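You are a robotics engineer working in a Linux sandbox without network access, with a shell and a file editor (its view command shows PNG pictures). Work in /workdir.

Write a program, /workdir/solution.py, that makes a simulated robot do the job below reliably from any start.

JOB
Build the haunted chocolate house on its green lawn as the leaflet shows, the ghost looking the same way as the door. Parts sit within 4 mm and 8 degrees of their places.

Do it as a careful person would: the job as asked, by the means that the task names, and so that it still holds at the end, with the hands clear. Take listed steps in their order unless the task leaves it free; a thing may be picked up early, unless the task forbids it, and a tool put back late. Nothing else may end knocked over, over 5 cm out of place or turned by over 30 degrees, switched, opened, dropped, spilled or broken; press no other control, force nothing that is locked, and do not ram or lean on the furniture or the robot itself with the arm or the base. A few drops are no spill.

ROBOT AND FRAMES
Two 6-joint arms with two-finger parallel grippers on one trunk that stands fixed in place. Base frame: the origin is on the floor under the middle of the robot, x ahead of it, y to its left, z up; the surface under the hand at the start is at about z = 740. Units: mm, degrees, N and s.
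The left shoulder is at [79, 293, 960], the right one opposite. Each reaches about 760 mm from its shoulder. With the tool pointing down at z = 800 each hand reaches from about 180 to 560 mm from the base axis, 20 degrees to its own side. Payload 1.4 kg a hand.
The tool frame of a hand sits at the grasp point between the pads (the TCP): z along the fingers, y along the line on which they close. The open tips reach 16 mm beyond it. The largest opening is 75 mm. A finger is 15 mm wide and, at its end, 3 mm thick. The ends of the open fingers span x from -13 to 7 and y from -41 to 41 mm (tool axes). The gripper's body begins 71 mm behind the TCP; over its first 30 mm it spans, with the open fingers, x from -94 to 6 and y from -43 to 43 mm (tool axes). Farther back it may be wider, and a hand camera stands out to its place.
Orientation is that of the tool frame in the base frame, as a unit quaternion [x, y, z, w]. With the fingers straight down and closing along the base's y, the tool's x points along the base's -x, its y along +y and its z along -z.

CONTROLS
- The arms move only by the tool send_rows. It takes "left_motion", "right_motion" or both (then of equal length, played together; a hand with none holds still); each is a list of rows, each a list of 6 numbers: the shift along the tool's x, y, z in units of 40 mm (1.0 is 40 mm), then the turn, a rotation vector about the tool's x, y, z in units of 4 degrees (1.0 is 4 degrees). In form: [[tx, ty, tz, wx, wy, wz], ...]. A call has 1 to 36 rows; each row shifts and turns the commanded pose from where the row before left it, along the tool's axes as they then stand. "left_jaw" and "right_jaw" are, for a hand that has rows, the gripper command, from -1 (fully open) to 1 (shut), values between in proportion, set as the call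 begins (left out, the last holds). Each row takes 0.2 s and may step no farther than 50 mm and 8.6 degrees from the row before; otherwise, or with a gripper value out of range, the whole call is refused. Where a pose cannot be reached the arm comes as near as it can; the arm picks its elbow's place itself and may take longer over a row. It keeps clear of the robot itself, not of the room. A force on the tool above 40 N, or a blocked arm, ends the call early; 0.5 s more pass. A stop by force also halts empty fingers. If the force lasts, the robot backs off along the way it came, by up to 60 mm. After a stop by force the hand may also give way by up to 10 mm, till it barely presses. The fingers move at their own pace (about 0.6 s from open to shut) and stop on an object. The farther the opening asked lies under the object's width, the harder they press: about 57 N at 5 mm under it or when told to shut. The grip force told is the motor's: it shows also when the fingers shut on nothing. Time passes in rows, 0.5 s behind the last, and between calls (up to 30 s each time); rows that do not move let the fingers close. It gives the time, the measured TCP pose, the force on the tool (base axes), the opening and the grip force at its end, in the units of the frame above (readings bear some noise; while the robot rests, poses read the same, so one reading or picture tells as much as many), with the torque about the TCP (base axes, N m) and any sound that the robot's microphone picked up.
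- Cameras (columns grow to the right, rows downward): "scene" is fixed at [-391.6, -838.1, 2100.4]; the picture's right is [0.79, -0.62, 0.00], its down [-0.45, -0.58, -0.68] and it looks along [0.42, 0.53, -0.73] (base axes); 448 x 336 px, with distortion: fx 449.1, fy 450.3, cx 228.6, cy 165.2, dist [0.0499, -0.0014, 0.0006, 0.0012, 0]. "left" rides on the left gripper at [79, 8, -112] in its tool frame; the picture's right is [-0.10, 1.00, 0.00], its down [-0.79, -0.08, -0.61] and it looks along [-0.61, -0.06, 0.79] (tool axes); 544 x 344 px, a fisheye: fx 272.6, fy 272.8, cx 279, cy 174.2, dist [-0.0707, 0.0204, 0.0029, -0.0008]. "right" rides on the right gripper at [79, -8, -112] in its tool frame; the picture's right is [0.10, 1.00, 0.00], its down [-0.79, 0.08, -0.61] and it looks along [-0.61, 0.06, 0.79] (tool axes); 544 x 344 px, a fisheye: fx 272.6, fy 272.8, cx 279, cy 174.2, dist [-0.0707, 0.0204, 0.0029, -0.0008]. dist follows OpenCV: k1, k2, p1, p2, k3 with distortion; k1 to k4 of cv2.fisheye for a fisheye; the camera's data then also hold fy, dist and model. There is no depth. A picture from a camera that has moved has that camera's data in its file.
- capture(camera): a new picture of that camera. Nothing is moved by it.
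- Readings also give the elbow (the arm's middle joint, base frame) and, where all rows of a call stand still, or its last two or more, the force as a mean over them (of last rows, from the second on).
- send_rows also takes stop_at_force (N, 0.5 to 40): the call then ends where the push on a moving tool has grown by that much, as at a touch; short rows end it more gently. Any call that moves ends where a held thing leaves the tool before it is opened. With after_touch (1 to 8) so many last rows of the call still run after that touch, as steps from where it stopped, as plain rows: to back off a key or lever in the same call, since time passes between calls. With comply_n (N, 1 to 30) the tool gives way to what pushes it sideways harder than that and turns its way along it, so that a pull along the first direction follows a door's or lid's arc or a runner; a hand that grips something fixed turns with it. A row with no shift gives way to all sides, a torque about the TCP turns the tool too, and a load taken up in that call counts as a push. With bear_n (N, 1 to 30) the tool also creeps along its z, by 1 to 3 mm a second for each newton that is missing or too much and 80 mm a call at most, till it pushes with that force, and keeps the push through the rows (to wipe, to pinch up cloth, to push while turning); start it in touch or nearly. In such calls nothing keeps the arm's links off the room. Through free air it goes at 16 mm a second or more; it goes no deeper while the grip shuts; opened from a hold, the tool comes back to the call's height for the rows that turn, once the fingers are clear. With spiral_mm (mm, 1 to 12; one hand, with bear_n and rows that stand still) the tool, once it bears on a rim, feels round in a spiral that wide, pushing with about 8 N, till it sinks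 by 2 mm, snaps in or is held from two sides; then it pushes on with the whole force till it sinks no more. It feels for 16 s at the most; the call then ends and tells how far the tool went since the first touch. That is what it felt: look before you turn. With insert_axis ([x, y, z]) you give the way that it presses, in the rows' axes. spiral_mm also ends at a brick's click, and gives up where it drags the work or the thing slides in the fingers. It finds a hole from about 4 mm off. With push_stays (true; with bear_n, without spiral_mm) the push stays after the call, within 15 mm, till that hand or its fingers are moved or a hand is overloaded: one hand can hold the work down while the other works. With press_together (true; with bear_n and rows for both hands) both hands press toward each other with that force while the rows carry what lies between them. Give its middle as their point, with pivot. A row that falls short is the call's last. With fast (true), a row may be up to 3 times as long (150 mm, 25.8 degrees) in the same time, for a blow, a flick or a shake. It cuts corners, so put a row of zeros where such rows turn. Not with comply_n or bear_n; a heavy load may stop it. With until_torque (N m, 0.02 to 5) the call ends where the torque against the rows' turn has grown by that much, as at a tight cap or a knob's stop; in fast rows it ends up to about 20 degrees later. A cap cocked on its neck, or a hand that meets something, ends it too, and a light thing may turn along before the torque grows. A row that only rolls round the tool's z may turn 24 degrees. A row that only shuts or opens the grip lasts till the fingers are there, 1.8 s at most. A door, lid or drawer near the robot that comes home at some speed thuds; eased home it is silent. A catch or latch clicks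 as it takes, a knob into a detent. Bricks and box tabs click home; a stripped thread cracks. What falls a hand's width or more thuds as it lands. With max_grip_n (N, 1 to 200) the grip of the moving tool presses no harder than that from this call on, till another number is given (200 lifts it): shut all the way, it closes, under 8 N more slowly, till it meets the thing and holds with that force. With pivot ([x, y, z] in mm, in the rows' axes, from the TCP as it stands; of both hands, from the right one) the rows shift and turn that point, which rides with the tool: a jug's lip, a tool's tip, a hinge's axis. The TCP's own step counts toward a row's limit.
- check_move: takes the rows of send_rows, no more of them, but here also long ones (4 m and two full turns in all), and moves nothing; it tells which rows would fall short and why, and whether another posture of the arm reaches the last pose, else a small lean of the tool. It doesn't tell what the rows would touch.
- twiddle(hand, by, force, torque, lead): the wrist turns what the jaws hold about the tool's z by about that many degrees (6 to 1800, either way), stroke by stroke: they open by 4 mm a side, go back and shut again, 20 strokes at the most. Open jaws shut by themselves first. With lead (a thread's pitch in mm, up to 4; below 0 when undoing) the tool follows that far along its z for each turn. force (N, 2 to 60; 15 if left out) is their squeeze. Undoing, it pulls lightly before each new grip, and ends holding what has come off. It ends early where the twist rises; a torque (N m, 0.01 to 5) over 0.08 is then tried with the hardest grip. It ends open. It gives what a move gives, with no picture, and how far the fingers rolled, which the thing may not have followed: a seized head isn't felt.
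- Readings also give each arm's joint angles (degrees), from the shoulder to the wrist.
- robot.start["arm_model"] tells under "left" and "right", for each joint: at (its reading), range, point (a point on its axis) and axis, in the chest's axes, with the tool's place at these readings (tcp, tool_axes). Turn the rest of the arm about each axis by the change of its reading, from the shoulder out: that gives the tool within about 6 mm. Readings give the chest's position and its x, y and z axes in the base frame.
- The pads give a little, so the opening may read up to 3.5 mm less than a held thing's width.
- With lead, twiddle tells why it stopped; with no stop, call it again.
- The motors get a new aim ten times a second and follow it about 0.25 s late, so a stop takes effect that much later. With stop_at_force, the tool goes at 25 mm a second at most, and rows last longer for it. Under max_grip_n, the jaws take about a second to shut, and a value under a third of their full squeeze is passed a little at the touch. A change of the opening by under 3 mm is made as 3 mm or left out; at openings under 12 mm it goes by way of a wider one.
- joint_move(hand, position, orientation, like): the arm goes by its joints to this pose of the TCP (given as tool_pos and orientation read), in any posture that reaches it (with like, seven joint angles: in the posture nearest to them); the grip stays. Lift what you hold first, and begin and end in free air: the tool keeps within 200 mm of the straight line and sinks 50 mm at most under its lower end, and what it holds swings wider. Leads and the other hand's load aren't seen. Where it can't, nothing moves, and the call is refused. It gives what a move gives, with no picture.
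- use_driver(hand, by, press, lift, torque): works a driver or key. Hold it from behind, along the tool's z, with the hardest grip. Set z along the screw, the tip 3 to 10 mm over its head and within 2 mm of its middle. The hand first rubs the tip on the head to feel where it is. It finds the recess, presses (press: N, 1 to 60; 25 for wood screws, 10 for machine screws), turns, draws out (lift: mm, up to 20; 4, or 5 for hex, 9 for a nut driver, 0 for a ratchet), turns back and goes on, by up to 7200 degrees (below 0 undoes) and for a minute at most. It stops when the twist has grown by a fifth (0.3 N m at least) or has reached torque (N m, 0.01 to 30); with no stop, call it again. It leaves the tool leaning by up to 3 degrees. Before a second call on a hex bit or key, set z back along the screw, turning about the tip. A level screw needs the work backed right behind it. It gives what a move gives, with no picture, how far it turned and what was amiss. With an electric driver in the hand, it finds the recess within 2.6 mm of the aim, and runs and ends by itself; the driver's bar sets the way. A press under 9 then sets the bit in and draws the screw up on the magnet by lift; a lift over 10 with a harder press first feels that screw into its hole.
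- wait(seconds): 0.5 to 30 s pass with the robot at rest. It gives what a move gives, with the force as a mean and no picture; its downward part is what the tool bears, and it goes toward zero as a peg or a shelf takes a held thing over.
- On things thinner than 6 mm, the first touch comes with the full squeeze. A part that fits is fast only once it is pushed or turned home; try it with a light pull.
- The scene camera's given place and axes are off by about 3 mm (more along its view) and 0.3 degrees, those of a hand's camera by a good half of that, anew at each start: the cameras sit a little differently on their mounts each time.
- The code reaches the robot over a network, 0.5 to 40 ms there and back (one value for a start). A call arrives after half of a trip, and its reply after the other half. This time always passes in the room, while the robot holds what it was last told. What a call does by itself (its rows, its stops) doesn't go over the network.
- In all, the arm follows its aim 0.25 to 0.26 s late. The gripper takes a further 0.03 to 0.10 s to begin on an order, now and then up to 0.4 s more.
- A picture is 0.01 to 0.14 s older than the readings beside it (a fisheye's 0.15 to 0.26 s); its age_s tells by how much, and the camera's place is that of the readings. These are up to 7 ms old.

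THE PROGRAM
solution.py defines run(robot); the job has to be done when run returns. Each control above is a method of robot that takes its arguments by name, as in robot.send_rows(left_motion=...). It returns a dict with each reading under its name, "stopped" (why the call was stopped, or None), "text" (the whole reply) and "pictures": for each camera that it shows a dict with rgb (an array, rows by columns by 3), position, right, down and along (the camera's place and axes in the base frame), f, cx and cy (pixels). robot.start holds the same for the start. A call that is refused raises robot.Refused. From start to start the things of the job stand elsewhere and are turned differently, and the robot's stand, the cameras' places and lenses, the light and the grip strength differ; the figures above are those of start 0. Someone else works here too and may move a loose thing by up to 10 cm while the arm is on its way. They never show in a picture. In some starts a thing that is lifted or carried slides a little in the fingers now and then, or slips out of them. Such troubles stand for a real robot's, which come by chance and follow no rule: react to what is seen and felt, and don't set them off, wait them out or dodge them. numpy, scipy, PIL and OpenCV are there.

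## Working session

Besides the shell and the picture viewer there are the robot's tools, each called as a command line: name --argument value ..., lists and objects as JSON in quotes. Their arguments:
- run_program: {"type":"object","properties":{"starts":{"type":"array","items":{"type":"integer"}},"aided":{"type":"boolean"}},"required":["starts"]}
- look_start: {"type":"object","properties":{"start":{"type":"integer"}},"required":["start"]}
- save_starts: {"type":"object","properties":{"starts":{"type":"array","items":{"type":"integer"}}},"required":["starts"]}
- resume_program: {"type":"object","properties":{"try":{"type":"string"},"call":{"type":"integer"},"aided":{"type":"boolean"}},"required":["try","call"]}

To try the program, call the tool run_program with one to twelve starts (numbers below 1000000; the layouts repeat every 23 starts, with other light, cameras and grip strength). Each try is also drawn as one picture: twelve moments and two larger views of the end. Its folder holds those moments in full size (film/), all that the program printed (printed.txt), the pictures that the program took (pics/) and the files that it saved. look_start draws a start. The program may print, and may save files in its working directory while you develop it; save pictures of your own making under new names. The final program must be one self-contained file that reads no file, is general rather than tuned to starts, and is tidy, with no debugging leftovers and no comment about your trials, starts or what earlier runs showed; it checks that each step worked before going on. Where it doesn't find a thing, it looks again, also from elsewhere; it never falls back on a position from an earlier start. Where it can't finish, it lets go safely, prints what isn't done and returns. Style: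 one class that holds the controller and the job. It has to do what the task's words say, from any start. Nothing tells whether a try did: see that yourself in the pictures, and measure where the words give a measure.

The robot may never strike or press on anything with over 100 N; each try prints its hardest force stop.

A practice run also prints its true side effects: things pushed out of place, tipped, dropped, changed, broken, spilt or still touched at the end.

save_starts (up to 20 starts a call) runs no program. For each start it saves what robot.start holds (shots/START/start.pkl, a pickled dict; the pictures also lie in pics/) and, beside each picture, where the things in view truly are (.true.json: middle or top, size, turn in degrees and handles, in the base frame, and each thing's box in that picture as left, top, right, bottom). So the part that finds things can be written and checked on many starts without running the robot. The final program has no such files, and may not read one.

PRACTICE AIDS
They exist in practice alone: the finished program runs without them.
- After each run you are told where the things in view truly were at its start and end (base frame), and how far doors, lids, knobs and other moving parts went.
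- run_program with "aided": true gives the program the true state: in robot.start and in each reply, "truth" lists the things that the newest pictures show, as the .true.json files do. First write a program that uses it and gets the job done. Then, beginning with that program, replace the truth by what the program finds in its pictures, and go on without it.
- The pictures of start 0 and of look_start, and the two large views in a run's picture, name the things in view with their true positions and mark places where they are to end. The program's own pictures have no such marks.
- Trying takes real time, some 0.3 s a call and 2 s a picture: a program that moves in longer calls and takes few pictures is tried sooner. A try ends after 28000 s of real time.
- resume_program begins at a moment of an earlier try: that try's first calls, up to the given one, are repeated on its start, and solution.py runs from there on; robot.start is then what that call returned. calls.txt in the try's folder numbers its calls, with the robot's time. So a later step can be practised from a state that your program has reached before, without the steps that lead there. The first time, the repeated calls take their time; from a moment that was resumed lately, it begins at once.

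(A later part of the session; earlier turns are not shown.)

run_program --starts '[55,56,57,58,61,63,64,66,68,69,70,71]' --aided true

```text
start 55: the program ran to its end; ended at 762 s after 537 calls; force stops 0; side effects: none; picture: runs/030_start55/film.png
truly, at the start (base frame, mm): chocolate lawn middle [418.0, 98.0, 748.0], turned -93.0 degrees; moon gable middle [536.0, 359.0, 807.0], turned -83.0 degrees; door gable middle [488.0, 354.0, 807.0], turned -83.0 degrees; purple roof middle [472.0, -254.0, 786.0], turned 14.0 degrees; side wall middle [440.0, 348.0, 780.0], turned -83.0 degrees; side wall middle [392.0, 343.0, 780.0], turned -83.0 degrees; round tower middle [342.0, -177.0, 799.0], turned -23.0 degrees; purple spire middle [453.0, -91.0, 772.0], turned 166.0 degrees; tombstone middle [342.0, 365.0, 770.0], turned -83.0 degrees; tombstone middle [348.0, 309.0, 770.0], turned -83.0 degrees; chocolate ghost middle [267.0, -49.0, 769.0], turned 135.0 degrees; chocolate pumpkin middle [535.0, -89.0, 763.0], turned 116.0 degrees; slotted block middle [440.0, 348.0, 749.0], turned -83.0 degrees
truly, at the end (base frame, mm): chocolate lawn middle [419.0, 97.0, 748.0], turned -93.0 degrees; moon gable middle [483.0, 118.0, 805.0], turned 87.0 degrees; door gable middle [401.0, 123.0, 805.0], turned -93.0 degrees; purple roof middle [444.0, 121.0, 852.0], turned 87.0 degrees; side wall middle [439.0, 70.0, 778.0], turned 177.0 degrees; side wall middle [445.0, 172.0, 778.0], turned -3.0 degrees; round tower middle [447.0, 16.0, 805.0], turned -10.0 degrees; purple spire middle [447.0, 16.0, 887.0], turned 178.0 degrees; tombstone middle [362.0, 154.0, 768.0], turned -93.0 degrees; tombstone middle [365.0, 196.0, 768.0], turned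 -93.0 degrees; chocolate ghost middle [366.0, 12.0, 775.0], turned -94.0 degrees; chocolate pumpkin middle [361.0, 73.0, 769.0], turned -8.0 degrees; slotted block middle [440.0, 348.0, 749.0], turned -83.0 degrees
real 1404 s, cpu 121 s, sim 762 s, left 0

start 56: the program ran to its end; ended at 792 s after 553 calls; force stops 0; side effects: none; picture: runs/030_start56/film.png
truly, at the start (base frame, mm): chocolate lawn middle [404.0, 48.0, 748.0], turned -163.0 degrees; moon gable middle [432.0, 382.0, 807.0], turned -64.0 degrees; door gable middle [389.0, 361.0, 807.0], turned -64.0 degrees; purple roof middle [525.0, -323.0, 786.0], turned 49.0 degrees; side wall middle [346.0, 340.0, 780.0], turned -64.0 degrees; side wall middle [303.0, 319.0, 780.0], turned -64.0 degrees; round tower middle [302.0, -203.0, 799.0], turned 64.0 degrees; purple spire middle [252.0, -362.0, 772.0], turned -151.0 degrees; tombstone middle [247.0, 323.0, 770.0], turned -64.0 degrees; tombstone middle [272.0, 273.0, 770.0], turned -64.0 degrees; chocolate ghost middle [398.0, -160.0, 769.0], turned 141.0 degrees; chocolate pumpkin middle [342.0, -373.0, 763.0], turned 132.0 degrees; slotted block middle [346.0, 340.0, 749.0], turned -64.0 degrees
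truly, at the end (base frame, mm): chocolate lawn middle [369.0, 50.0, 748.0], turned -127.0 degrees; moon gable middle [434.0, 32.0, 805.0], turned 53.0 degrees; door gable middle [369.0, 81.0, 805.0], turned -128.0 degrees; purple roof middle [402.0, 56.0, 852.0], turned -127.0 degrees; side wall middle [370.0, 17.0, 778.0], turned -38.0 degrees; round tower middle [345.0, -32.0, 805.0], turned -48.0 degrees; purple spire middle [345.0, -32.0, 887.0], turned -143.0 degrees; tombstone middle [354.0, 130.0, 768.0], turned 52.0 degrees; tombstone middle [379.0, 163.0, 768.0], turned 53.0 degrees; chocolate ghost middle [278.0, 9.0, 775.0], turned -128.0 degrees; chocolate pumpkin middle [308.0, 61.0, 769.0], turned -116.0 degrees; slotted block middle [346.0, 340.0, 749.0], turned -64.0 degrees
real 1392 s, cpu 110 s, sim 792 s, left 0

start 57: the program ran to its end; ended at 800 s after 415 calls; force stops 0; side effects: none; picture: runs/030_start57/film.png
truly, at the start (base frame, mm): chocolate lawn middle [541.0, 132.0, 748.0], turned 103.0 degrees; moon gable middle [659.0, 383.0, 807.0], turned -105.0 degrees; door gable middle [612.0, 396.0, 807.0], turned -105.0 degrees; purple roof middle [607.0, -231.0, 786.0], turned -100.0 degrees; side wall middle [566.0, 409.0, 780.0], turned -105.0 degrees; side wall middle [520.0, 422.0, 780.0], turned -105.0 degrees; round tower middle [500.0, -408.0, 799.0], turned 11.0 degrees; purple spire middle [472.0, -150.0, 772.0], turned 139.0 degrees; tombstone middle [481.0, 461.0, 770.0], turned -105.0 degrees; tombstone middle [466.0, 407.0, 770.0], turned -105.0 degrees; chocolate ghost middle [407.0, -258.0, 769.0], turned -157.0 degrees; chocolate pumpkin middle [398.0, -74.0, 763.0], turned -116.0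 degrees; slotted block middle [566.0, 409.0, 749.0], turned -105.0 degrees
truly, at the end (base frame, mm): chocolate lawn middle [446.0, 103.0, 748.0], turned -93.0 degrees; moon gable middle [659.0, 383.0, 807.0], turned -105.0 degrees; door gable middle [612.0, 396.0, 807.0], turned -105.0 degrees; purple roof middle [607.0, -231.0, 786.0], turned -100.0 degrees; side wall middle [566.0, 409.0, 780.0], turned -105.0 degrees; side wall middle [520.0, 422.0, 780.0], turned -105.0 degrees; round tower middle [500.0, -408.0, 799.0], turned 11.0 degrees; purple spire middle [472.0, -150.0, 772.0], turned 139.0 degrees; chocolate ghost middle [407.0, -258.0, 769.0], turned -157.0 degrees; chocolate pumpkin middle [398.0, -74.0, 763.0], turned -116.0 degrees
real 1317 s, cpu 377 s, sim 800 s, left 11

start 58: the program ran to its end; ended at 765 s after 528 calls; force stops 0; side effects: none; picture: runs/030_start58/film.png
truly, at the start (base frame, mm): chocolate lawn middle [432.0, 210.0, 748.0], turned 96.0 degrees; moon gable middle [543.0, 484.0, 807.0], turned -107.0 degrees; door gable middle [497.0, 498.0, 807.0], turned -107.0 degrees; purple roof middle [561.0, -23.0, 786.0], turned 178.0 degrees; side wall middle [451.0, 513.0, 780.0], turned -107.0 degrees; side wall middle [406.0, 527.0, 780.0], turned -107.0 degrees; round tower middle [548.0, -180.0, 799.0], turned 138.0 degrees; purple spire middle [383.0, -167.0, 772.0], turned 11.0 degrees; tombstone middle [368.0, 568.0, 770.0], turned -107.0 degrees; tombstone middle [351.0, 514.0, 770.0], turned -107.0 degrees; chocolate ghost middle [351.0, 6.0, 769.0], turned 77.0 degrees; chocolate pumpkin middle [408.0, -80.0, 763.0], turned 128.0 degrees; slotted block middle [451.0, 513.0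, 749.0], turned -107.0 degrees
truly, at the end (base frame, mm): chocolate lawn middle [364.0, 168.0, 748.0], turned 171.0 degrees; moon gable middle [380.0, 102.0, 805.0], turned 171.0 degrees; door gable middle [392.0, 183.0, 805.0], turned 172.0 degrees; purple roof middle [386.0, 145.0, 852.0], turned 171.0 degrees; side wall middle [335.0, 150.0, 778.0], turned 81.0 degrees; round tower middle [279.0, 149.0, 805.0], turned -170.0 degrees; purple spire middle [280.0, 149.0, 887.0], turned 108.0 degrees; tombstone middle [426.0, 220.0, 768.0], turned -9.0 degrees; tombstone middle [467.0, 213.0, 768.0], turned -8.0 degrees; chocolate ghost middle [284.0, 228.0, 775.0], turned 169.0 degrees; chocolate pumpkin middle [344.0, 227.0, 769.0], turned -16.0 degrees; slotted block middle [451.0, 513.0, 749.0], turned -107.0 degrees
real 1392 s, cpu 111 s, sim 765 s, left 0

start 61: the program ran to its end; ended at 737 s after 500 calls; force stops 0; side effects: none; picture: runs/030_start61/film.png
truly, at the start (base frame, mm): chocolate lawn middle [428.0, 184.0, 748.0], turned 176.0 degrees; moon gable middle [493.0, 417.0, 807.0], turned -98.0 degrees; door gable middle [445.0, 424.0, 807.0], turned -98.0 degrees; purple roof middle [499.0, -105.0, 786.0], turned -172.0 degrees; side wall middle [398.0, 431.0, 780.0], turned -98.0 degrees; side wall middle [350.0, 438.0, 780.0], turned -98.0 degrees; round tower middle [329.0, 20.0, 799.0], turned 155.0 degrees; purple spire middle [653.0, -178.0, 772.0], turned -122.0 degrees; tombstone middle [307.0, 473.0, 770.0], turned -98.0 degrees; tombstone middle [299.0, 418.0, 770.0], turned -98.0 degrees; chocolate ghost middle [377.0, -102.0, 769.0], turned -114.0 degrees; chocolate pumpkin middle [266.0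, -78.0, 763.0], turned 44.0 degrees; slotted block middle [398.0, 431.0, 749.0], turned -98.0 degrees
truly, at the end (base frame, mm): chocolate lawn middle [428.0, 184.0, 748.0], turned 176.0 degrees; moon gable middle [449.0, 119.0, 805.0], turned 176.0 degrees; door gable middle [454.0, 201.0, 805.0], turned 176.0 degrees; purple roof middle [452.0, 161.0, 852.0], turned 177.0 degrees; side wall middle [401.0, 164.0, 778.0], turned 87.0 degrees; round tower middle [346.0, 157.0, 805.0], turned -178.0 degrees; purple spire middle [346.0, 156.0, 887.0], turned -50.0 degrees; tombstone middle [485.0, 240.0, 768.0], turned -4.0 degrees; tombstone middle [528.0, 237.0, 768.0], turned 177.0 degrees; chocolate ghost middle [344.0, 238.0, 775.0], turned 177.0 degrees; chocolate pumpkin middle [403.0, 242.0, 769.0], turned 85.0 degrees; slotted block middle [398.0, 431.0, 749.0], turned -98.0 degrees
real 1320 s, cpu 105 s, sim 737 s, left 0

start 63: the program ran to its end; ended at 1182 s after 919 calls; force stops 0; side effects: none; picture: runs/030_start63/film.png
truly, at the start (base frame, mm): chocolate lawn middle [563.0, 106.0, 748.0], turned 175.0 degrees; moon gable middle [585.0, 317.0, 807.0], turned -86.0 degrees; door gable middle [537.0, 313.0, 807.0], turned -86.0 degrees; purple roof middle [728.0, -306.0, 786.0], turned -101.0 degrees; side wall middle [489.0, 310.0, 780.0], turned -86.0 degrees; side wall middle [441.0, 307.0, 780.0], turned -86.0 degrees; round tower middle [476.0, -163.0, 799.0], turned -144.0 degrees; purple spire middle [352.0, 8.0, 772.0], turned 167.0 degrees; tombstone middle [391.0, 331.0, 770.0], turned -86.0 degrees; tombstone middle [395.0, 275.0, 770.0], turned -86.0 degrees; chocolate ghost middle [393.0,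 -191.0, 769.0], turned -54.0 degrees; chocolate pumpkin middle [407.0, -64.0, 763.0], turned -73.0 degrees; slotted block middle [489.0, 310.0, 749.0], turned -86.0 degrees
truly, at the end (base frame, mm): chocolate lawn middle [563.0, -11.0, 748.0], turned -99.0 degrees; moon gable middle [628.0, 3.0, 805.0], turned -100.0 degrees; door gable middle [548.0, 16.0, 805.0], turned -100.0 degrees; purple roof middle [588.0, 10.0, 852.0], turned -100.0 degrees; side wall middle [580.0, -40.0, 778.0], turned 170.0 degrees; side wall middle [596.0, 60.0, 778.0], turned -10.0 degrees; round tower middle [580.0, -95.0, 805.0], turned -65.0 degrees; purple spire middle [580.0, -96.0, 887.0], turned -67.0 degrees; tombstone middle [513.0, 53.0, 768.0], turned 81.0 degrees; tombstone middle [520.0, 93.0, 768.0], turned -100.0 degrees; chocolate ghost middle [501.0, -90.0, 775.0], turned -101.0 degrees; chocolate pumpkin middle [503.0, -29.0, 769.0], turned 128.0 degrees; slotted block middle [488.0, 310.0, 749.0], turned -86.0 degrees
real 2164 s, cpu 171 s, sim 1182 s, left 0

start 64: the program ran to its end; ended at 835 s after 635 calls; force stops 0; side effects: none; picture: runs/030_start64/film.png
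truly, at the start (base frame, mm): chocolate lawn middle [418.0, 149.0, 748.0], turned 173.0 degrees; moon gable middle [569.0, 435.0, 807.0], turned -63.0 degrees; door gable middle [526.0, 413.0, 807.0], turned -63.0 degrees; purple roof middle [557.0, -290.0, 786.0], turned 166.0 degrees; side wall middle [483.0, 391.0, 780.0], turned -63.0 degrees; side wall middle [441.0, 369.0, 780.0], turned -63.0 degrees; round tower middle [406.0, -285.0, 799.0], turned -116.0 degrees; purple spire middle [570.0, -135.0, 772.0], turned 142.0 degrees; tombstone middle [385.0, 372.0, 770.0], turned -63.0 degrees; tombstone middle [411.0, 323.0, 770.0], turned -63.0 degrees; chocolate ghost middle [294.0, -27.0, 769.0], turned 69.0 degrees; chocolate pumpkin middle [296.0, -102.0, 763.0], turned 30.0 degrees; slotted block middle [483.0, 391.0, 749.0], turned -63.0 degrees
truly, at the end (base frame, mm): chocolate lawn middle [418.0, 149.0, 748.0], turned 173.0 degrees; moon gable middle [435.0, 83.0, 805.0], turned -7.0 degrees; door gable middle [445.0, 164.0, 805.0], turned 173.0 degrees; purple roof middle [440.0, 125.0, 852.0], turned 173.0 degrees; side wall middle [389.0, 130.0, 778.0], turned -97.0 degrees; round tower middle [335.0, 127.0, 805.0], turned -49.0 degrees; purple spire middle [335.0, 128.0, 887.0], turned -180.0 degrees; tombstone middle [479.0, 202.0, 768.0], turned -7.0 degrees; tombstone middle [520.0, 196.0, 768.0], turned -6.0 degrees; chocolate ghost middle [336.0, 206.0, 775.0], turned 173.0 degrees; chocolate pumpkin middle [396.0, 207.0, 769.0], turned 83.0 degrees; slotted block middle [483.0, 392.0, 749.0], turned -63.0 degrees
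real 1585 s, cpu 134 s, sim 835 s, left 0

start 66: the program ran to its end; ended at 754 s after 518 calls; force stops 0; side effects: none; picture: runs/030_start66/film.png
truly, at the start (base frame, mm): chocolate lawn middle [449.0, 64.0, 748.0], turned -8.0 degrees; moon gable middle [507.0, 367.0, 807.0], turned -69.0 degrees; door gable middle [463.0, 350.0, 807.0], turned -69.0 degrees; purple roof middle [475.0, -253.0, 786.0], turned -152.0 degrees; side wall middle [418.0, 332.0, 780.0], turned -69.0 degrees; side wall middle [373.0, 315.0, 780.0], turned -69.0 degrees; round tower middle [327.0, -362.0, 799.0], turned -107.0 degrees; purple spire middle [385.0, -111.0, 772.0], turned -153.0 degrees; tombstone middle [318.0, 323.0, 770.0], turned -69.0 degrees; tombstone middle [339.0, 271.0, 770.0], turned -69.0 degrees; chocolate ghost middle [288.0, -115.0, 769.0], turned 87.0 degrees; chocolate pumpkin middle [238.0, 121.0, 763.0], turned -60.0 degrees; slotted block middle [418.0, 332.0, 749.0], turned -69.0 degrees
truly, at the end (base frame, mm): chocolate lawn middle [412.0, 59.0, 748.0], turned -23.0 degrees; moon gable middle [414.0, 126.0, 805.0], turned -23.0 degrees; door gable middle [381.0, 51.0, 805.0], turned -23.0 degrees; purple roof middle [398.0, 89.0, 852.0], turned -23.0 degrees; side wall middle [350.0, 108.0, 778.0], turned -114.0 degrees; round tower middle [498.0, 58.0, 805.0], turned -114.0 degrees; purple spire middle [498.0, 57.0, 887.0], turned -147.0 degrees; tombstone middle [339.0, 24.0, 768.0], turned 157.0 degrees; tombstone middle [300.0, 41.0, 768.0], turned 157.0 degrees; chocolate ghost middle [473.0, -19.0, 775.0], turned -21.0 degrees; chocolate pumpkin middle [415.0, -3.0, 769.0], turned -98.0 degrees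; slotted block middle [418.0, 332.0, 749.0], turned -69.0 degrees
real 1365 s, cpu 112 s, sim 754 s, left 0

start 68: the program ran to its end; ended at 786 s after 566 calls; force stops 0; side effects: none; picture: runs/030_start68/film.png
truly, at the start (base frame, mm): chocolate lawn middle [476.0, 77.0, 748.0], turned 108.0 degrees; moon gable middle [434.0, 377.0, 807.0], turned -100.0 degrees; door gable middle [386.0, 385.0, 807.0], turned -100.0 degrees; purple roof middle [500.0, -211.0, 786.0], turned -92.0 degrees; side wall middle [339.0, 393.0, 780.0], turned -100.0 degrees; side wall middle [292.0, 401.0, 780.0], turned -100.0 degrees; round tower middle [377.0, -242.0, 799.0], turned 120.0 degrees; purple spire middle [258.0, -60.0, 772.0], turned -24.0 degrees; tombstone middle [249.0, 437.0, 770.0], turned -100.0 degrees; tombstone middle [240.0, 382.0, 770.0], turned -100.0 degrees; chocolate ghost middle [290.0, 274.0, 769.0], turned -167.0 degrees; chocolate pumpkin middle [247.0, 14.0, 763.0], turned -115.0 degrees; slotted block middle [339.0, 393.0, 749.0], turned -100.0 degrees
truly, at the end (base frame, mm): chocolate lawn middle [405.0, 115.0, 748.0], turned 145.0 degrees; moon gable middle [389.0, 48.0, 805.0], turned 145.0 degrees; door gable middle [437.0, 116.0, 805.0], turned 145.0 degrees; purple roof middle [414.0, 83.0, 852.0], turned -35.0 degrees; side wall middle [371.0, 111.0, 778.0], turned -125.0 degrees; round tower middle [322.0, 135.0, 805.0], turned 146.0 degrees; purple spire middle [321.0, 136.0, 887.0], turned 121.0 degrees; tombstone middle [485.0, 132.0, 768.0], turned -35.0 degrees; tombstone middle [518.0, 107.0, 768.0], turned 145.0 degrees; chocolate ghost middle [362.0, 204.0, 775.0], turned 144.0 degrees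; chocolate pumpkin middle [414.0, 177.0, 769.0], turned 15.0 degrees; slotted block middle [338.0, 393.0, 749.0], turned -100.0 degrees
real 1461 s, cpu 119 s, sim 786 s, left 0

start 69: the program ran to its end; ended at 750 s after 549 calls; force stops 0; side effects: none; picture: runs/030_start69/film.png
truly, at the start (base frame, mm): chocolate lawn middle [433.0, 119.0, 748.0], turned -121.0 degrees; moon gable middle [501.0, 379.0, 807.0], turned -111.0 degrees; door gable middle [456.0, 396.0, 807.0], turned -111.0 degrees; purple roof middle [495.0, -170.0, 786.0], turned -90.0 degrees; side wall middle [411.0, 413.0, 780.0], turned -111.0 degrees; side wall middle [367.0, 430.0, 780.0], turned -111.0 degrees; round tower middle [276.0, -230.0, 799.0], turned 180.0 degrees; purple spire middle [487.0, -298.0, 772.0], turned 147.0 degrees; tombstone middle [332.0, 474.0, 770.0], turned -111.0 degrees; tombstone middle [312.0, 421.0, 770.0], turned -111.0 degrees; chocolate ghost middle [315.0, -90.0, 769.0], turned -75.0 degrees; chocolate pumpkin middle [599.0, -119.0, 763.0], turned -41.0 degrees; slotted block middle [411.0, 413.0, 749.0], turned -111.0 degrees
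truly, at the end (base frame, mm): chocolate lawn middle [433.0, 119.0, 748.0], turned -121.0 degrees; moon gable middle [499.0, 108.0, 805.0], turned -120.0 degrees; door gable middle [429.0, 149.0, 805.0], turned -121.0 degrees; purple roof middle [464.0, 129.0, 852.0], turned -121.0 degrees; side wall middle [438.0, 86.0, 778.0], turned 149.0 degrees; side wall middle [491.0, 173.0, 778.0], turned 149.0 degrees; round tower middle [421.0, 33.0, 805.0], turned -180.0 degrees; purple spire middle [421.0, 33.0, 887.0], turned -169.0 degrees; tombstone middle [409.0, 196.0, 768.0], turned -121.0 degrees; tombstone middle [430.0, 231.0, 768.0], turned -121.0 degrees; chocolate ghost middle [347.0, 68.0, 775.0], turned -118.0 degrees; chocolate pumpkin middle [371.0, 123.0, 769.0], turned -10.0 degrees; slotted block middle [412.0, 413.0, 749.0], turned -111.0 degrees
real 1395 s, cpu 117 s, sim 750 s, left 0

start 70: the program ran to its end; ended at 1040 s after 733 calls; force stops 0; side effects: none; picture: runs/030_start70/film.png
truly, at the start (base frame, mm): chocolate lawn middle [509.0, 31.0, 748.0], turned -24.0 degrees; moon gable middle [655.0, 283.0, 807.0], turned -95.0 degrees; door gable middle [607.0, 287.0, 807.0], turned -95.0 degrees; purple roof middle [641.0, -258.0, 786.0], turned -81.0 degrees; side wall middle [560.0, 291.0, 780.0], turned -95.0 degrees; side wall middle [512.0, 295.0, 780.0], turned -95.0 degrees; round tower middle [438.0, -219.0, 799.0], turned 85.0 degrees; purple spire middle [476.0, -368.0, 772.0], turned 88.0 degrees; tombstone middle [466.0, 327.0, 770.0], turned -95.0 degrees; tombstone middle [462.0, 271.0, 770.0], turned -95.0 degrees; chocolate ghost middle [618.0, -398.0, 769.0], turned -123.0 degrees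; chocolate pumpkin middle [373.0, -308.0, 763.0], turned -140.0 degrees; slotted block middle [560.0, 291.0, 749.0], turned -95.0 degrees
truly, at the end (base frame, mm): chocolate lawn middle [422.0, 36.0, 748.0], turned -101.0 degrees; moon gable middle [488.0, 50.0, 805.0], turned -101.0 degrees; door gable middle [408.0, 65.0, 805.0], turned -100.0 degrees; purple roof middle [445.0, 58.0, 852.0], turned -100.0 degrees; side wall middle [439.0, 6.0, 778.0], turned 170.0 degrees; side wall middle [457.0, 107.0, 778.0], turned 170.0 degrees; round tower middle [439.0, -49.0, 805.0], turned 89.0 degrees; purple spire middle [440.0, -49.0, 887.0], turned 121.0 degrees; tombstone middle [373.0, 100.0, 768.0], turned -101.0 degrees; tombstone middle [381.0, 141.0, 768.0], turned -101.0 degrees; chocolate ghost middle [359.0, -41.0, 775.0], turned -101.0 degrees; chocolate pumpkin middle [362.0, 19.0, 769.0], turned 104.0 degrees
real 1786 s, cpu 145 s, sim 1040 s, left 0

start 71: the program ran to its end; ended at 743 s after 514 calls; force stops 0; side effects: none; picture: runs/030_start71/film.png
truly, at the start (base frame, mm): chocolate lawn middle [461.0, 221.0, 748.0], turned -1.0 degrees; moon gable middle [529.0, 514.0, 807.0], turned -62.0 degrees; door gable middle [486.0, 491.0, 807.0], turned -62.0 degrees; purple roof middle [448.0, -196.0, 786.0], turned -85.0 degrees; side wall middle [444.0, 469.0, 780.0], turned -62.0 degrees; side wall middle [401.0, 447.0, 780.0], turned -62.0 degrees; round tower middle [544.0, 9.0, 799.0], turned -52.0 degrees; purple spire middle [284.0, -206.0, 772.0], turned 41.0 degrees; tombstone middle [346.0, 449.0, 770.0], turned -62.0 degrees; tombstone middle [372.0, 400.0, 770.0], turned -62.0 degrees; chocolate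 ghost middle [323.0, -12.0, 769.0], turned 73.0 degrees; chocolate pumpkin middle [256.0, 294.0, 763.0], turned -29.0 degrees; slotted block middle [444.0, 469.0, 749.0], turned -62.0 degrees
truly, at the end (base frame, mm): chocolate lawn middle [461.0, 221.0, 748.0], turned -1.0 degrees; moon gable middle [436.0, 284.0, 805.0], turned 179.0 degrees; purple roof middle [436.0, 242.0, 852.0], turned 0.0 degrees; side wall middle [385.0, 244.0, 778.0], turned -90.0 degrees; round tower middle [541.0, 253.0, 805.0], turned -7.0 degrees; purple spire middle [541.0, 253.0, 887.0], turned -110.0 degrees; tombstone middle [406.0, 162.0, 768.0], turned 179.0 degrees; tombstone middle [364.0, 162.0, 768.0], turned 180.0 degrees; chocolate ghost middle [548.0, 172.0, 775.0], turned 0.0 degrees; chocolate pumpkin middle [489.0, 165.0, 769.0], turned -120.0 degrees; slotted block middle [444.0, 469.0, 749.0], turned -62.0 degrees
real 1348 s, cpu 106 s, sim 743 s, left 0
```

```bash
cd /workdir; W=700 ./ev.sh $(cd runs; ls -d 030_*)
```

```text
== 030_start55

== 030_start56
26 DRAG lawn [403 50 -163] -> [363 50 -123] 5; 
== 030_start57
26 DRAG lawn [538 128 102] -> [458 88 -97] 17; 43 DRAG lawn [518 112 -129] -> [438 112 -89] 6; 59 DRAG lawn [453 112 -92. ] -> [433 92 -92. ] 2; 75 DRAG lawn [439 96 -92] -> [439 116 -92] 2; 91 DRAG lawn [440 101 -93] -> [460 101 -93] 2; 107 DRAG lawn [443 101 -92] -> [443 121 -92] 2; 123 DRAG lawn [445 108 -93] -> [445 88 -93] 2; 139 DRAG lawn [444 98. -93] -> [444 98. -83] 2; 155 DRAG lawn [447 99 -87] -> [447 119 -87] 2; 171 DRAG lawn [447 104 -87] -> [447 124 -87] 2; 187 DRAG lawn [447 105 -88] -> [447 125 -88] 2; 203 DRAG lawn [448 111 -88] -> [448 91 -88] 2; 219 DRAG lawn [448. 103 -88] -> [448. 123 -88] 2; 235 DRAG lawn [448 109 -89. ]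 -> [448 89 -89. ] 2; 251 DRAG lawn [447 101. -88]
== 030_start58
26 DRAG lawn [429 210 95] -> [349 170 175] 9; 237 NO WATCHER; the pumpkin is not where it was; 423 FIND pumpkin True 1 None; 
== 030_start61

== 030_start63
26 DRAG lawn [563 110 175. ] -> [523 110 -165. ] 3; 42 DRAG lawn [529 113 -167] -> [509 113 -167] 2; 2x the side wall did not go in; 355 DRAG block [489 315 -86] -> [449 375 -116] 4; 447 DRAG block [449 371 -115] -> [489 311 -85] 4; 712 DRAG lawn [523 114 -168] -> [563 34 -88] 9; 724 STOP right [-1, -0, 0] [27, 48, 0, 90, 10, 61, -46] stopped in row 36 (right hand): the held thing left th; the lawn slipped out; 724 FIND lawn True 0 None; 728 DRAG lawn [598 28 -118. ] -> [558 -11 -98. ] 3; 848 FIND ghost True 0 None; 
== 030_start64

== 030_start66
26 DRAG lawn [449 65 -7] -> [409 65 -27] 3; 
== 030_start68
26 DRAG lawn [476 73 107] -> [396 113 147] 5; 
== 030_start69

== 030_start70
26 DRAG lawn [508 32 -23] -> [428 32 -103] 9; 142 DRAG block [559 294 -95] -> [459 334 -55] 6; 251 DRAG block [462 335 -56] -> [542 295 -96] 5; 551 STOP right [-1, 0, -0] [6, 11, 0, 83, 29, 73, -29] stopped in row 10 (right hand): the held thing left the; the ghost slipped out; 551 FIND ghost True 0 [552 -216. ]; 569 RESCUE ghost 9 1s; 673 final roof [0 11 -0 0 -0. -0] False; 
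== 030_start71
455 FIND ghost True 0 None; 
```

```bash
cd /workdir && awk -F'[][ ]+' '($2>=26 && $2<=91)' runs/030_start57/log.txt | grep -v "in hand" | sed -E 's/ +/ /g; s/(look . [^ ]+).*/\1/' | cut -c1-150 | grep -E "DRAG|TAKE|play . [0-9]+ gap (2|3|4)[0-9]\.[0-9] lag" | head -40; grep -n "def drag" -A12 src/dev.py | cut -c1-200
```

```text
[26 36.6] DRAG lawn [538.6 128.8 102.7] -> [458.6 88.8 -97.3] 17
[26 36.6] TAKE lawn left lean -8 [ 88.1 -11.2 25.3] w 49 gap 66.0 cost 6.6
[36 61.7] play l 1 gap 46.0 lag [0.1 0. 1.7] [-0.2 -0.2 -0. ] F [-0.4, -0.3, 1.6] 
[38 74.3] play l 58 gap 45.4 lag [-1.5 4.9 -0.1] [-0.3 -1. 1.9] F [-0.4, 2.4, -0.7] 
[39 75.4] play l 3 gap 45.2 lag [0. 0.8 0.1] [ 0.5 -0.5 0.3] F [1.5, 0.0, 0.0] 
[43 79.5] DRAGGED True [ 518.3 112.5 740. 0. -0. -129.4] False
[43 79.5] DRAG lawn [ 518.3 112.5 -129.4] -> [438.3 112.5 -89.4] 6
[43 79.5] TAKE lawn left lean -8 [ 80.5 -12. 25.3] w 49 gap 66.0 cost 6.5
[53 95.9] play l 1 gap 45.8 lag [-0.3 -0.4 1.9] [-0. 0. -0.1] F [-0.5, 0.0, 1.7] 
[54 100.8] play l 22 gap 45.4 lag [ 9.5 -2.1 1.5] [-1.9 -0.7 2.4] F [4.7, 0.6, 1.1] 
[55 101.9] play l 3 gap 45.2 lag [ 1.1 -0.2 -0.1] [-0.5 -0.1 0.5] F [2.4, -0.3, 1.9] 
[59 106.0] DRAGGED True [453.7 112.1 739.9 0.1 0. -92. ] False
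[59 106.0] DRAG lawn [453.7 112.1 -92. ] -> [433.7 92.1 -92. ] 2
[59 106.0] TAKE lawn left lean -8 [ 80.5 -12. 25.3] w 49 gap 66.0 cost 6.5
[69 130.4] play l 1 gap 46.1 lag [-0.4 -0.7 1.4] [-0. -0.4 -0.2] F [2.0, -0.8, 2.5] 
[70 131.9] play l 5 gap 46.1 lag [ 3.4 2.6 -0.1] [-0.4 0.6 0.7] F [2.9, 1.6, 1.3] 
[71 132.7] play l 1 gap 46.0 lag [0.6 0.6 0.2] [-0.1 0.1 0.2] F [3.8, -0.1, -0.4] 
[75 136.7] DRAGGED True [439.7 96.7 740. 0. 0. -92.7] False
[75 136.7] DRAG lawn [439.7 96.7 -92.7] -> [439.7 116.7 -92.7] 2
[75 136.7] TAKE lawn left lean -8 [ 80.5 -12. 25.3] w 49 gap 66.0 cost 6.4
[85 162.4] play l 1 gap 46.8 lag [ 0.2 -0.6 0.3] [-0. -0.2 -0.5] F [0.0, 0.9, 1.2] 
[86 163.9] play l 5 gap 46.3 lag [ 1.5 -12.7 0.3] [-0.1 -2.7 -0.5] F [0.1, -3.8, 1.1] 
[87 165.0] play l 3 gap 46.1 lag [-0. -2.4 -0.1] [ 0.2 -0.6 -0. ] F [-1.0, 0.7, 0.5] 
[91 169.1] DRAGGED True [440.4 101.1 740. -0. -0. -93.1] False
[91 169.1] DRAG lawn [440.4 101.1 -93.1] -> [460.4 101.1 -93.1] 2
[91 169.1] TAKE lawn left lean -8 [ 80.5 -12. 25.3] w 49 gap 66.0 cost 6.5
173:    def drag(s, tray, path):
174-        if len(path) > 1:
175-            s.checkpoint('drag')
176-            s.say('DRAG', tray.kind, as_step(path[0])[[0, 1, 5]], '->', as_step(path[-1])[[0, 1, 5]], len(path))
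177-        done = super().drag(tray, path)
178-        if len(path) > 1: s.say('DRAGGED', done, as_step(tray.pose), tray.missed)
179-        return done
180-
181-    def watch(s, arm, goal, ways):
182-        s.checkpoint('watch')
183-        t = time.time()
184-        super().watch(arm, goal, ways)
185-        if s.watcher:
```

```bash
cd /workdir && export OMP_NUM_THREADS=1 OPENBLAS_NUM_THREADS=1; ls runs/030_start57/*drag* | head -5; cat > a.py <<'E'
from rs import *
for n in (75,91,123):
    b=loadck('030_start57',n,'drag')
    blocks = np.array([shift(-pull) @ b.block.pose for pull in (0, 50, 100)])
    P=b.lawn.pose
    L=np.array([shift(x,y)@P for x in (-20,0,20) for y in (-20,0,20)])
    e=b.effort(L,blocks)
    apart = np.transpose([distances([(b.block.shape, block)], apply(L, rim(b.lawn.shape) + [0, 0, 9])).min(1) for block in blocks])
    print(n,P[:2,3],b.edge,b.lawn.attempts);print(np.c_[e,apart,b.table_room(b.lawn,L)])
E
python3 a.py
```

```text
runs/030_start57/ck026_drag.pkl
runs/030_start57/ck043_drag.pkl
runs/030_start57/ck059_drag.pkl
runs/030_start57/ck075_drag.pkl
runs/030_start57/ck091_drag.pkl
75 [439.7  96.7] 327.0 0
[[219.8 182.1 179.5  70.   70.   70.   -4.9]
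 [220.3 182.5 179.9  70.   70.   70.   -4.9]
 [221.3 183.2 180.9  70.   70.   64.8  -4.9]
 [220.3 182.7 180.2  70.   70.   70.    1.7]
 [220.8 183.  180.6  70.   70.   70.   15.1]
 [221.6 183.7 181.3  70.   70.   59.3  15.1]
 [220.7 183.2 180.9  70.   70.   70.    2.3]
 [221.9 184.2 181.9  70.   70.   70.   20.8]
 [222.2 184.4 182.1  70.   67.6  53.8  35.1]]
91 [440.4 101.1] 327.0 0
[[219.9 182.2 179.6  70.   70.   70.   -4.9]
 [220.4 182.5 180.1  70.   70.   70.   -4.9]
 [221.3 183.2 181.   70.   70.   60.8  -4.9]
 [220.3 182.7 180.2  70.   70.   70.    5.9]
 [221.2 183.4 181.1  70.   70.   70.   15.1]
 [221.7 183.7 181.5  70.   69.1  55.3  15.1]
 [220.9 183.4 181.1  70.   70.   70.    6.6]
 [221.8 184.2 182.   70.   70.   69.   25.3]
 [222.2 184.4 182.2  70.   63.6  49.7  35.1]]
123 [445.3 108.4] 327.0 0
[[220.2 182.4 180.   70.   70.   70.   -1.1]
 [221.1 183.1 180.8  70.   70.   70.   -1.1]
 [221.5 183.4 181.2  70.   66.8  53.   -1.1]
 [220.6 183.  180.6  70.   70.   70.   12.7]
 [221.5 183.6 181.4  70.   70.   66.7  18.9]
 [222.1 184.1 181.9  70.   61.3  47.5  18.9]
 [221.8 184.2 182.1  70.   70.   70.   14.4]
 [222.1 184.4 182.3  70.   70.   61.2  33.5]
 [222.5 184.7 182.6  69.6  55.8  42.   38.9]]
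```

```bash
cd /workdir && export OMP_NUM_THREADS=1 OPENBLAS_NUM_THREADS=1; cat wb.py | cut -c1-250; ls runs/030_start57/*advance* | head -5; python3 wb.py 030_start57:75 | cut -c1-600; grep -hE "DRAG|TAKE side" runs/02[5-8]_start{11,34,88}/log.txt 2>/dev/null | sed -E 's/ +/ /g' | cut -c1-110 | head -20
```

```text
# why no plan: wb.py RUN:N
from rs import *
import collections
def why(b,arm,thing,pose,grasp,placing):
    tool=pose@grasp.pose;m=joint_room(b.joints_for(arm,tool))
    m2=joint_room(b.joints_for(arm,shift(z=2*RISE)@tool))
    if not min(m,m2)>3: return 'reach',min(m,m2)
    gap,room=b.opening(arm,thing,pose,grasp)
    if room<1.5: return 'room',room
    d=b.dip_room(arm,thing,pose,grasp).max() if placing and thing.kind in FOOT else FAR
    if d<2.5: return 'dip',d
    return ('ok' if b.berth(arm,thing,pose,grasp,placing) else 'way'),min(m,m2)
def lean(g): return round(np.degrees(np.arccos(-g.pose[2,2]))*np.sign(g.pose[2,0]))
if __name__=='__main__':
  for spec in sys.argv[1:]:
    run,n=spec.split(':');b=loadck(run,n,'advance');part=b.parts_left()[0];goals=b.place(part.base)@b.seats(part)
    print(spec,part.kind,as_step(b.place(part)),as_step(goals[0]))
    for arm in b.arms.values():
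        C=collections.defaultdict(list);S=collections.Counter()
        for g in part.grasps:
            s=why(b,arm,part,b.place(part),g,False)[0];S[s]+=1
            for goal in goals:
                w,v=why(b,arm,part,goal,g,True)
                if w!='reach' or v>-3: C[w].append((round(float(v),1),g.point[2],g.width,lean(g),s))
        print(arm.hand,dict(S))
        for w in C: print('   ',w,len(C[w]),sorted(set(C[w]),reverse=True)[:6])
runs/030_start57/ck026_advance.pkl
runs/030_start57/ck043_advance.pkl
runs/030_start57/ck059_advance.pkl
runs/030_start57/ck075_advance.pkl
runs/030_start57/ck091_advance.pkl
030_start57:75 side wall [749.8 351.4 748.   -0.    0.   74. ] [465.3 171.6 746.    0.   -0.   -2.7]
left {'reach': 150, 'room': 2}
    room 12 [(0.0, 54, 72, 72, 'reach'), (0.0, 54, 72, 64, 'reach'), (0.0, 54, 72, -72, 'room'), (0.0, 54, 72, -72, 'reach'), (0.0, 54, 8, -72, 'reach')]
    ok 108 [(65.8, 54, 8, -32, 'reach'), (64.1, 54, 8, -24, 'reach'), (62.7, 54, 8, -24, 'reach'), (61.9, 54, 8, -32, 'reach'), (61.1, 54, 8, -24, 'reach'), (58.1, 54, 8, -32, 'reach')]
    reach 2 [(1.4, 54, 72, -40, 'reach')]
right {'reach': 152}
    room 10 [(0.0, 54, 72, -64, 'reach'), (0.0, 54, 72, -72, 'reach'), (0.0, 54, 8, -72, 'reach')]
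    ok 14 [(35.6, 54, 72, -56, 'reach'), (29.4, 54, 8, -64, 'reach'), (24.3, 54, 8, -64, 'reach'), (18.7, 54, 8, -64, 'reach'), (16.0, 54, 72, -48, 'reach'), (12.1, 54, 8, -56, 'reach')]
    reach 2 [(0.7, 54, 8, -56, 'reach')]
[26 37.2] DRAG lawn [540.5 131.1 102.8] -> [460.5 91.1 -97.2] 17
[44 81.3] DRAGGED True [460.6 92.5 740. 0. -0. -98.2] False
[26 36.8] TAKE side wall left lean 0 [ 0. 0. 54.] w 8 gap 32.0 cost 6.0
[65 101.9] TAKE side wall left lean -16 [ 0. 0. 54.] w 8 gap 32.0 cost 6.6
```

```bash
cd /workdir && awk -F'[][ ]+' '($2<=26)' runs/030_start57/log.txt | grep -E "seek|look|EDGE" | sed -E 's/ +/ /g' | cut -c1-170 | head -24; awk -F'[][ ]+' '($2>26)' runs/030_start57/log.txt | grep -oE "look . .*bloc:[0-9/]+" | grep -oE "!?bloc:[0-9/]+" | sort | uniq -c | sort -rn | head -5; sed -n 521,640p src/p2.py
```

```text
[4 6.5] look r 3.6s
[7 9.8] look r 2.1s
[10 13.4] look r 2.7s
[13 16.7] look r 2.5s
[17 25.3] look l 2.5s
[20 28.6] look l 3.0s
[23 32.8] look l 3.2s
[26 36.6] look l 2.6s
[26 36.6] seek lawn 0.87 0.87 0.51 [540.5 129.7 740. 0. 0. 103.1] 4.6s
[26 36.6] seek block 0.49 0.32 0.49 0.26 0.27 0.24 0.14 0.13 0.13 0.52 0.33 0.53 [704.1 367.7 740. -0. 0. 74.2] 16.9s
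[26 36.6] seek roof 0.94 0.94 0.94 [ 604.6 -234.4 740. -0. 0. 80. ] 2.6s
[26 36.6] seek tower 0.82 [ 498. -412.1 740. -0. 0. 0. ] 1.2s
[26 36.6] seek spire 0.90 [ 469.5 -153.1 740. -0. 0. 0. ] 1.2s
[26 36.6] seek ghost 0.83 [ 405.3 -260.9 740. -0. 0. 0. ] 2.0s
[26 36.6] seek pumpkin 0.78 [396.3 -76.4 740. -0. -0. 0. ] 1.9s
[26 36.6] seek leaflet 0.85 0.86 0.86 [921.8 20.8 740.1 -0. 0. -92.9] 4.3s
[26 36.6] EDGE 327
    def stands_shown(self, thing, views):
        """Upright poses on the table at which a thing's colours show in these views, the best first, and their spacing."""
        thing.pose = np.eye(4)
        members = [(member.shape, self.place(member)) for member in self.family(thing)]
        thing.pose = None
        inner = np.vstack([apply(pose, (corners + corners.mean(0)) / 2) for shape, pose in members
                           for corners, colour in shape.pieces[:shape.bodies] if colour != 'wood'])
        inner = inner[np.linspace(0, len(inner) - 1, 16).astype(int)]
        outer = np.vstack([apply(pose, shape.corners) for shape, pose in members])
        outer = outer[(outer @ AROUND.T).argmax(0)]
        outer = outer * [1, 1, 0] + [0, 0, inner[:, 2].mean()] + AROUND * (8 + 0.2 * (outer * AROUND).sum(1))[:, None]
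        colours = sorted({colour for shape, _ in members for colour in shape.colours} - {COLOUR['wood']})
        clues = [self.clues(view) for view in views]
        for clue in clues:
            bare = clue.framed & (clue.colour < 0)
            clue.image = np.dstack([clue.odds[colours].sum(0) * bare, bare])
        stride = np.ptp(outer[:, :2], axis=0).min() * (0.22 if thing.kind in ROUND else 0.12)
        grid, found, best = table_grid(LEAFLET_AREA if thing is self.leaflet else WORK_AREA, stride), [], []
        for yaw in self.yaws(thing, 30):
            points = (grid[:, None] + apply(turn(Z, yaw), np.vstack([inner, outer]))).astype(np.float32)
            total = sum(sample(clue.image, (to_pixels(clue.lens, apply(clue.camera, points)) - 1) / 3) for clue in clues)
            within, without = total[:, :len(inner)].sum(1), total[:, len(inner):].sum(1)
            score = within[:, 0] / (within[:, 1] + 0.3 * len(inner)) - without[:, 0] / (without[:, 1] + 1)
            found += [(score[k], shift(*grid[k]) @ turn(Z, yaw)) for k in np.argsort(-score)[:40]]
        for score, stand in sorted(found, key=lambda entry: -entry[0]):
            if score > 0.08 and all(length((stand - other)[:3, 3]) > 3 * stride for other in best):
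                best.append(stand)
        return best[:4], stride

    def yaws(self, thing, step):
        if thing is self.leaflet:
            return np.arange(-120, -59, step)
        return np.arange(0, 1 if thing.kind in ROUND else 180 if thing.kind == 'roof' else 360, step)

    def suppose(self, thing, stand, stride):
        """Stands a thing on the table in the mind, about a stride from where it may be."""
        self.reset(thing, None, stand, spread(stride, stride, 0.3, 0.1, 0.1, 0 if thing.kind in ROUND else 7))

    def facing(self, thing, views):
        """The views that should show a thing, the best first."""
        sizes = []
        for view in views:
            self.follow(view.arm, view.joints)
            sizes.append(len(self.outline(view, self.family(thing)).owner))
        return [views[k] for k in np.argsort(sizes)[::-1] if sizes[k] >= 12]

    def confirm(self, thing, views):
        """Fits a thing in each of these views. Returns the share of its outline that was met."""
        met = shown = 0
        for view in views:
            self.follow(view.arm, view.joints)
            support = self.try_fit(view, thing, 0.55)
            count = sum(member.shown for member in self.family(thing))
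            met, shown = met + support * count, shown + count
        return met / (shown + 8)

    def settle_on(self, thing, memory):
        """Ends a search with what it has found. Returns whether the thing is known."""
        self.restore(memory)
        self.take_readings(self.reply)
        thing.face, thing.missed = np.zeros(len(FACINGS)), False
        return thing.pose is not None

    def seek(self, thing, views):
        """Finds a thing that stands on the table in these views. It stays unknown unless its outline is met well."""
        thing.parent = None
        stands, stride = self.stands_shown(thing, views)
        blank = self.remember()
        best = 0.5, blank
        for stand in stands:
            self.suppose(thing, stand, stride)
            ranked, matches = self.facing(thing, views), []
            for yaw in self.yaws(thing, 15) if ranked else ():
                self.follow(ranked[0].arm, ranked[0].joints)
                self.suppose(thing, shift(*stand[:3, 3]) @ turn(Z, yaw), stride)
                line = self.outline(ranked[0], self.family(thing), spacing=7.0)
                if len(line.owner) >= 6:
                    errors, match = self.align(ranked[0], line)
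                    matches.append((match, thing.pose @ as_pose(errors[thing.span] * [1, 1, 0, 0, 0, 1])))
            for _, pose in sorted(matches, key=lambda entry: -entry[0])[:3]:
                self.suppose(thing, pose, stride)
                best = max(best, (self.confirm(thing, ranked[:5]), self.remember()), key=lambda entry: entry[0])
                self.restore(blank)
            self.restore(blank)
            if best[0] > 0.7:
                break
        return self.settle_on(thing, best[1])

    @staticmethod
    def colour_match(thing, clues, poses):
        """How much of what is not yet explained in some views a part would explain at these poses; about 1 at best."""
        (points, normals, colours), scores = surface(thing.kind), 0
        for clue in clues:
            local = clue.camera @ poses.astype(np.float32)
            seen = apply(local, points)
            depth = length(seen)
            area = -np.einsum('npk,npk->np', normals @ local[:, :3, :3].swapaxes(1, 2), seen) / depth ** 3
            column, row = np.moveaxis((to_pixels(clue.lens, seen) / 3).astype(int), -1, 0)
            row, column = row.clip(0, len(clue.depth) - 1), column.clip(0, len(clue.depth[0]) - 1)
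            odds = clue.odds[colours, row, column]
            gains = odds * (clue.colour[row, column] != colours) - 0.4 * (1 - odds)
            scores += (gains * area.clip(0) * clue.framed[row, column] * (depth < clue.depth[row, column] + 4)).mean(1)
        return scores * 4e5 / len(clues)

    def lies_shown(self, thing, clues):
        """Poses of any kind at which a part's colours show best, with their scores; by random search."""
        middle, radius, random = thing.shape.middle, thing.shape.radius, np.random.default_rng(thing.attempts)

        def rated(middles, attitudes):
            """The poses, none of them sunk into the table, and their scores. Nothing stands on its tip."""
            poses = np.tile(np.eye(4), (len(middles), 1, 1))
            poses[:, :3, :3], poses[:, :3, 3] = attitudes, middles - attitudes @ middle
            height = apply(poses, thing.shape.corners)[..., 2].min(1) - TABLE
            poses[:, 2, 3] -= height.clip(max=0)
            steady = (poses[:, 2, 2] > -0.9) | (thing.kind not in POINTED)
            return poses, self.colour_match(thing, clues, poses) * (1 - height.clip(0) / 400) * steady

        grid = table_grid(((self.edge, WORK_AREA[0][1]), WORK_AREA[1]), 8)[:, None] + np.outer([8, 25, 50, 90], [0, 0, 1])
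        glow, found = 0, []
        for clue in clues:
```

```bash
cd /workdir && export OMP_NUM_THREADS=1 OPENBLAS_NUM_THREADS=1; grep -h "seek block" runs/0{26,27,28,30}_*/log.txt | sed -E 's/ +/ /g; s/\[.*seek block//' | cut -c1-110 | awk '{m=0; for(i=1;i<=NF;i++){ if($i ~ /^[01]\.[0-9][0-9]$/ && $i>m) m=$i}; printf "%s(%d) ", m, NF-8}'; echo; cat sv.py | cut -c1-200; python3 - <<'E'
import glob,os,cv2,numpy as np
f=sorted(glob.glob('/workdir/runs/030_start57/pics/*.png'),key=lambda f:int(os.path.basename(f).split('_')[0]))
print([os.path.basename(x) for x in f[:12]])
ims=[cv2.imread(x) for x in f[:12] if 'scene' not in x]
ims=ims[-5:-1] if len(ims)>10 else ims[-4:]
cv2.imwrite('/tmp/m.png',np.vstack([np.hstack(ims[:2]),np.hstack(ims[2:4])]))
E
```

```text
0.92(3) 0.86(5) 0.88(3) 0.92(9) 0.86(5) 0.87(2) 0.86(2) 0.91(3) 0.85(4) 0.88(2) 0.78(2) 0.84(2) 0.84(12) 0.86(12) 0.89(6) 0.82(2) 0.84(9) 0.85(2) 0.84(5) 0.86(8) 0.89(8) 0.91(2) 0.89(3) 0.90(8) 0.87(8) 0.81(5) 0.87(2) 0.89(2) 0.88(3) 0.86(3) 0.88(2) 0.85(2) 0.78(3) 0.81(5) 0.84(10) 0.86(2) 0.87(5) 0.88(2) 0.53(11) 0.85(3) 0.81(2) 0.90(8) 0.86(11) 0.84(5) 0.90(5) 0.89(6) 0.87(8) 0.83(5) 
# offline replay of the survey of a run with the present code
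from lk import *
for run in sys.argv[1:]:
    log=pickle.load(open(f'runs/{run}/calls.pkl','rb'))
    caps=[c for c in log if c[1]=='capture']
    files=sorted(glob.glob(f'runs/{run}/pics/*.png'));files=files[len(files)-len(caps):]
    def pic(f):
        d=json.load(open(f[:-4]+'.json'));d['rgb']=np.array(Image.open(f).convert('RGB'));return d
    start=dict(pickle.load(open(f'shots/{int(run.split("start")[1])}/start.pkl','rb')))
    start['pictures']={h:pic(f'runs/{run}/pics/000_{h}.png') for h in SIDE}
    class S(Builder):
        k=0
        def look_at(s,*a):
            n,_,args,rep=caps[s.k];s.take_readings(log[n-2][3]);s.k+=1
            s.robot.capture=lambda camera:dict(pictures={camera:pic(files[s.k-1])})
            return s.look(s.arms[args['camera']])
    b=S(Record(start=start));t=time.time();b.survey()
    T={t['name']:t for c in caps[:b.k] for t in c[3]['truth']}
    err=[(th.kind[:4],(th.pose[:2,3]-t['centre'][:2]).round().astype(int).tolist(),round(th.trust,2)) for th in b.things if th.parent is None and th.pose is not None for n,t in T.items() if th.kind in
    print(run[4:],b.k,'edge %.0f'%b.edge,' '.join('%s%s%.0f'%(k,e,100*t) for k,e,t in err).replace(', ',','),'leaf',b.leaflet.pose is not None and b.leaflet.pose[:2,3].round(),'%.0fs'%(time.time()-t),
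['000_scene.png', '000_left.png', '000_right.png', '005_right.png', '008_right.png', '012_right.png', '015_right.png', '020_left.png', '024_left.png', '028_left.png', '031_left.png', '035_left.png']
```

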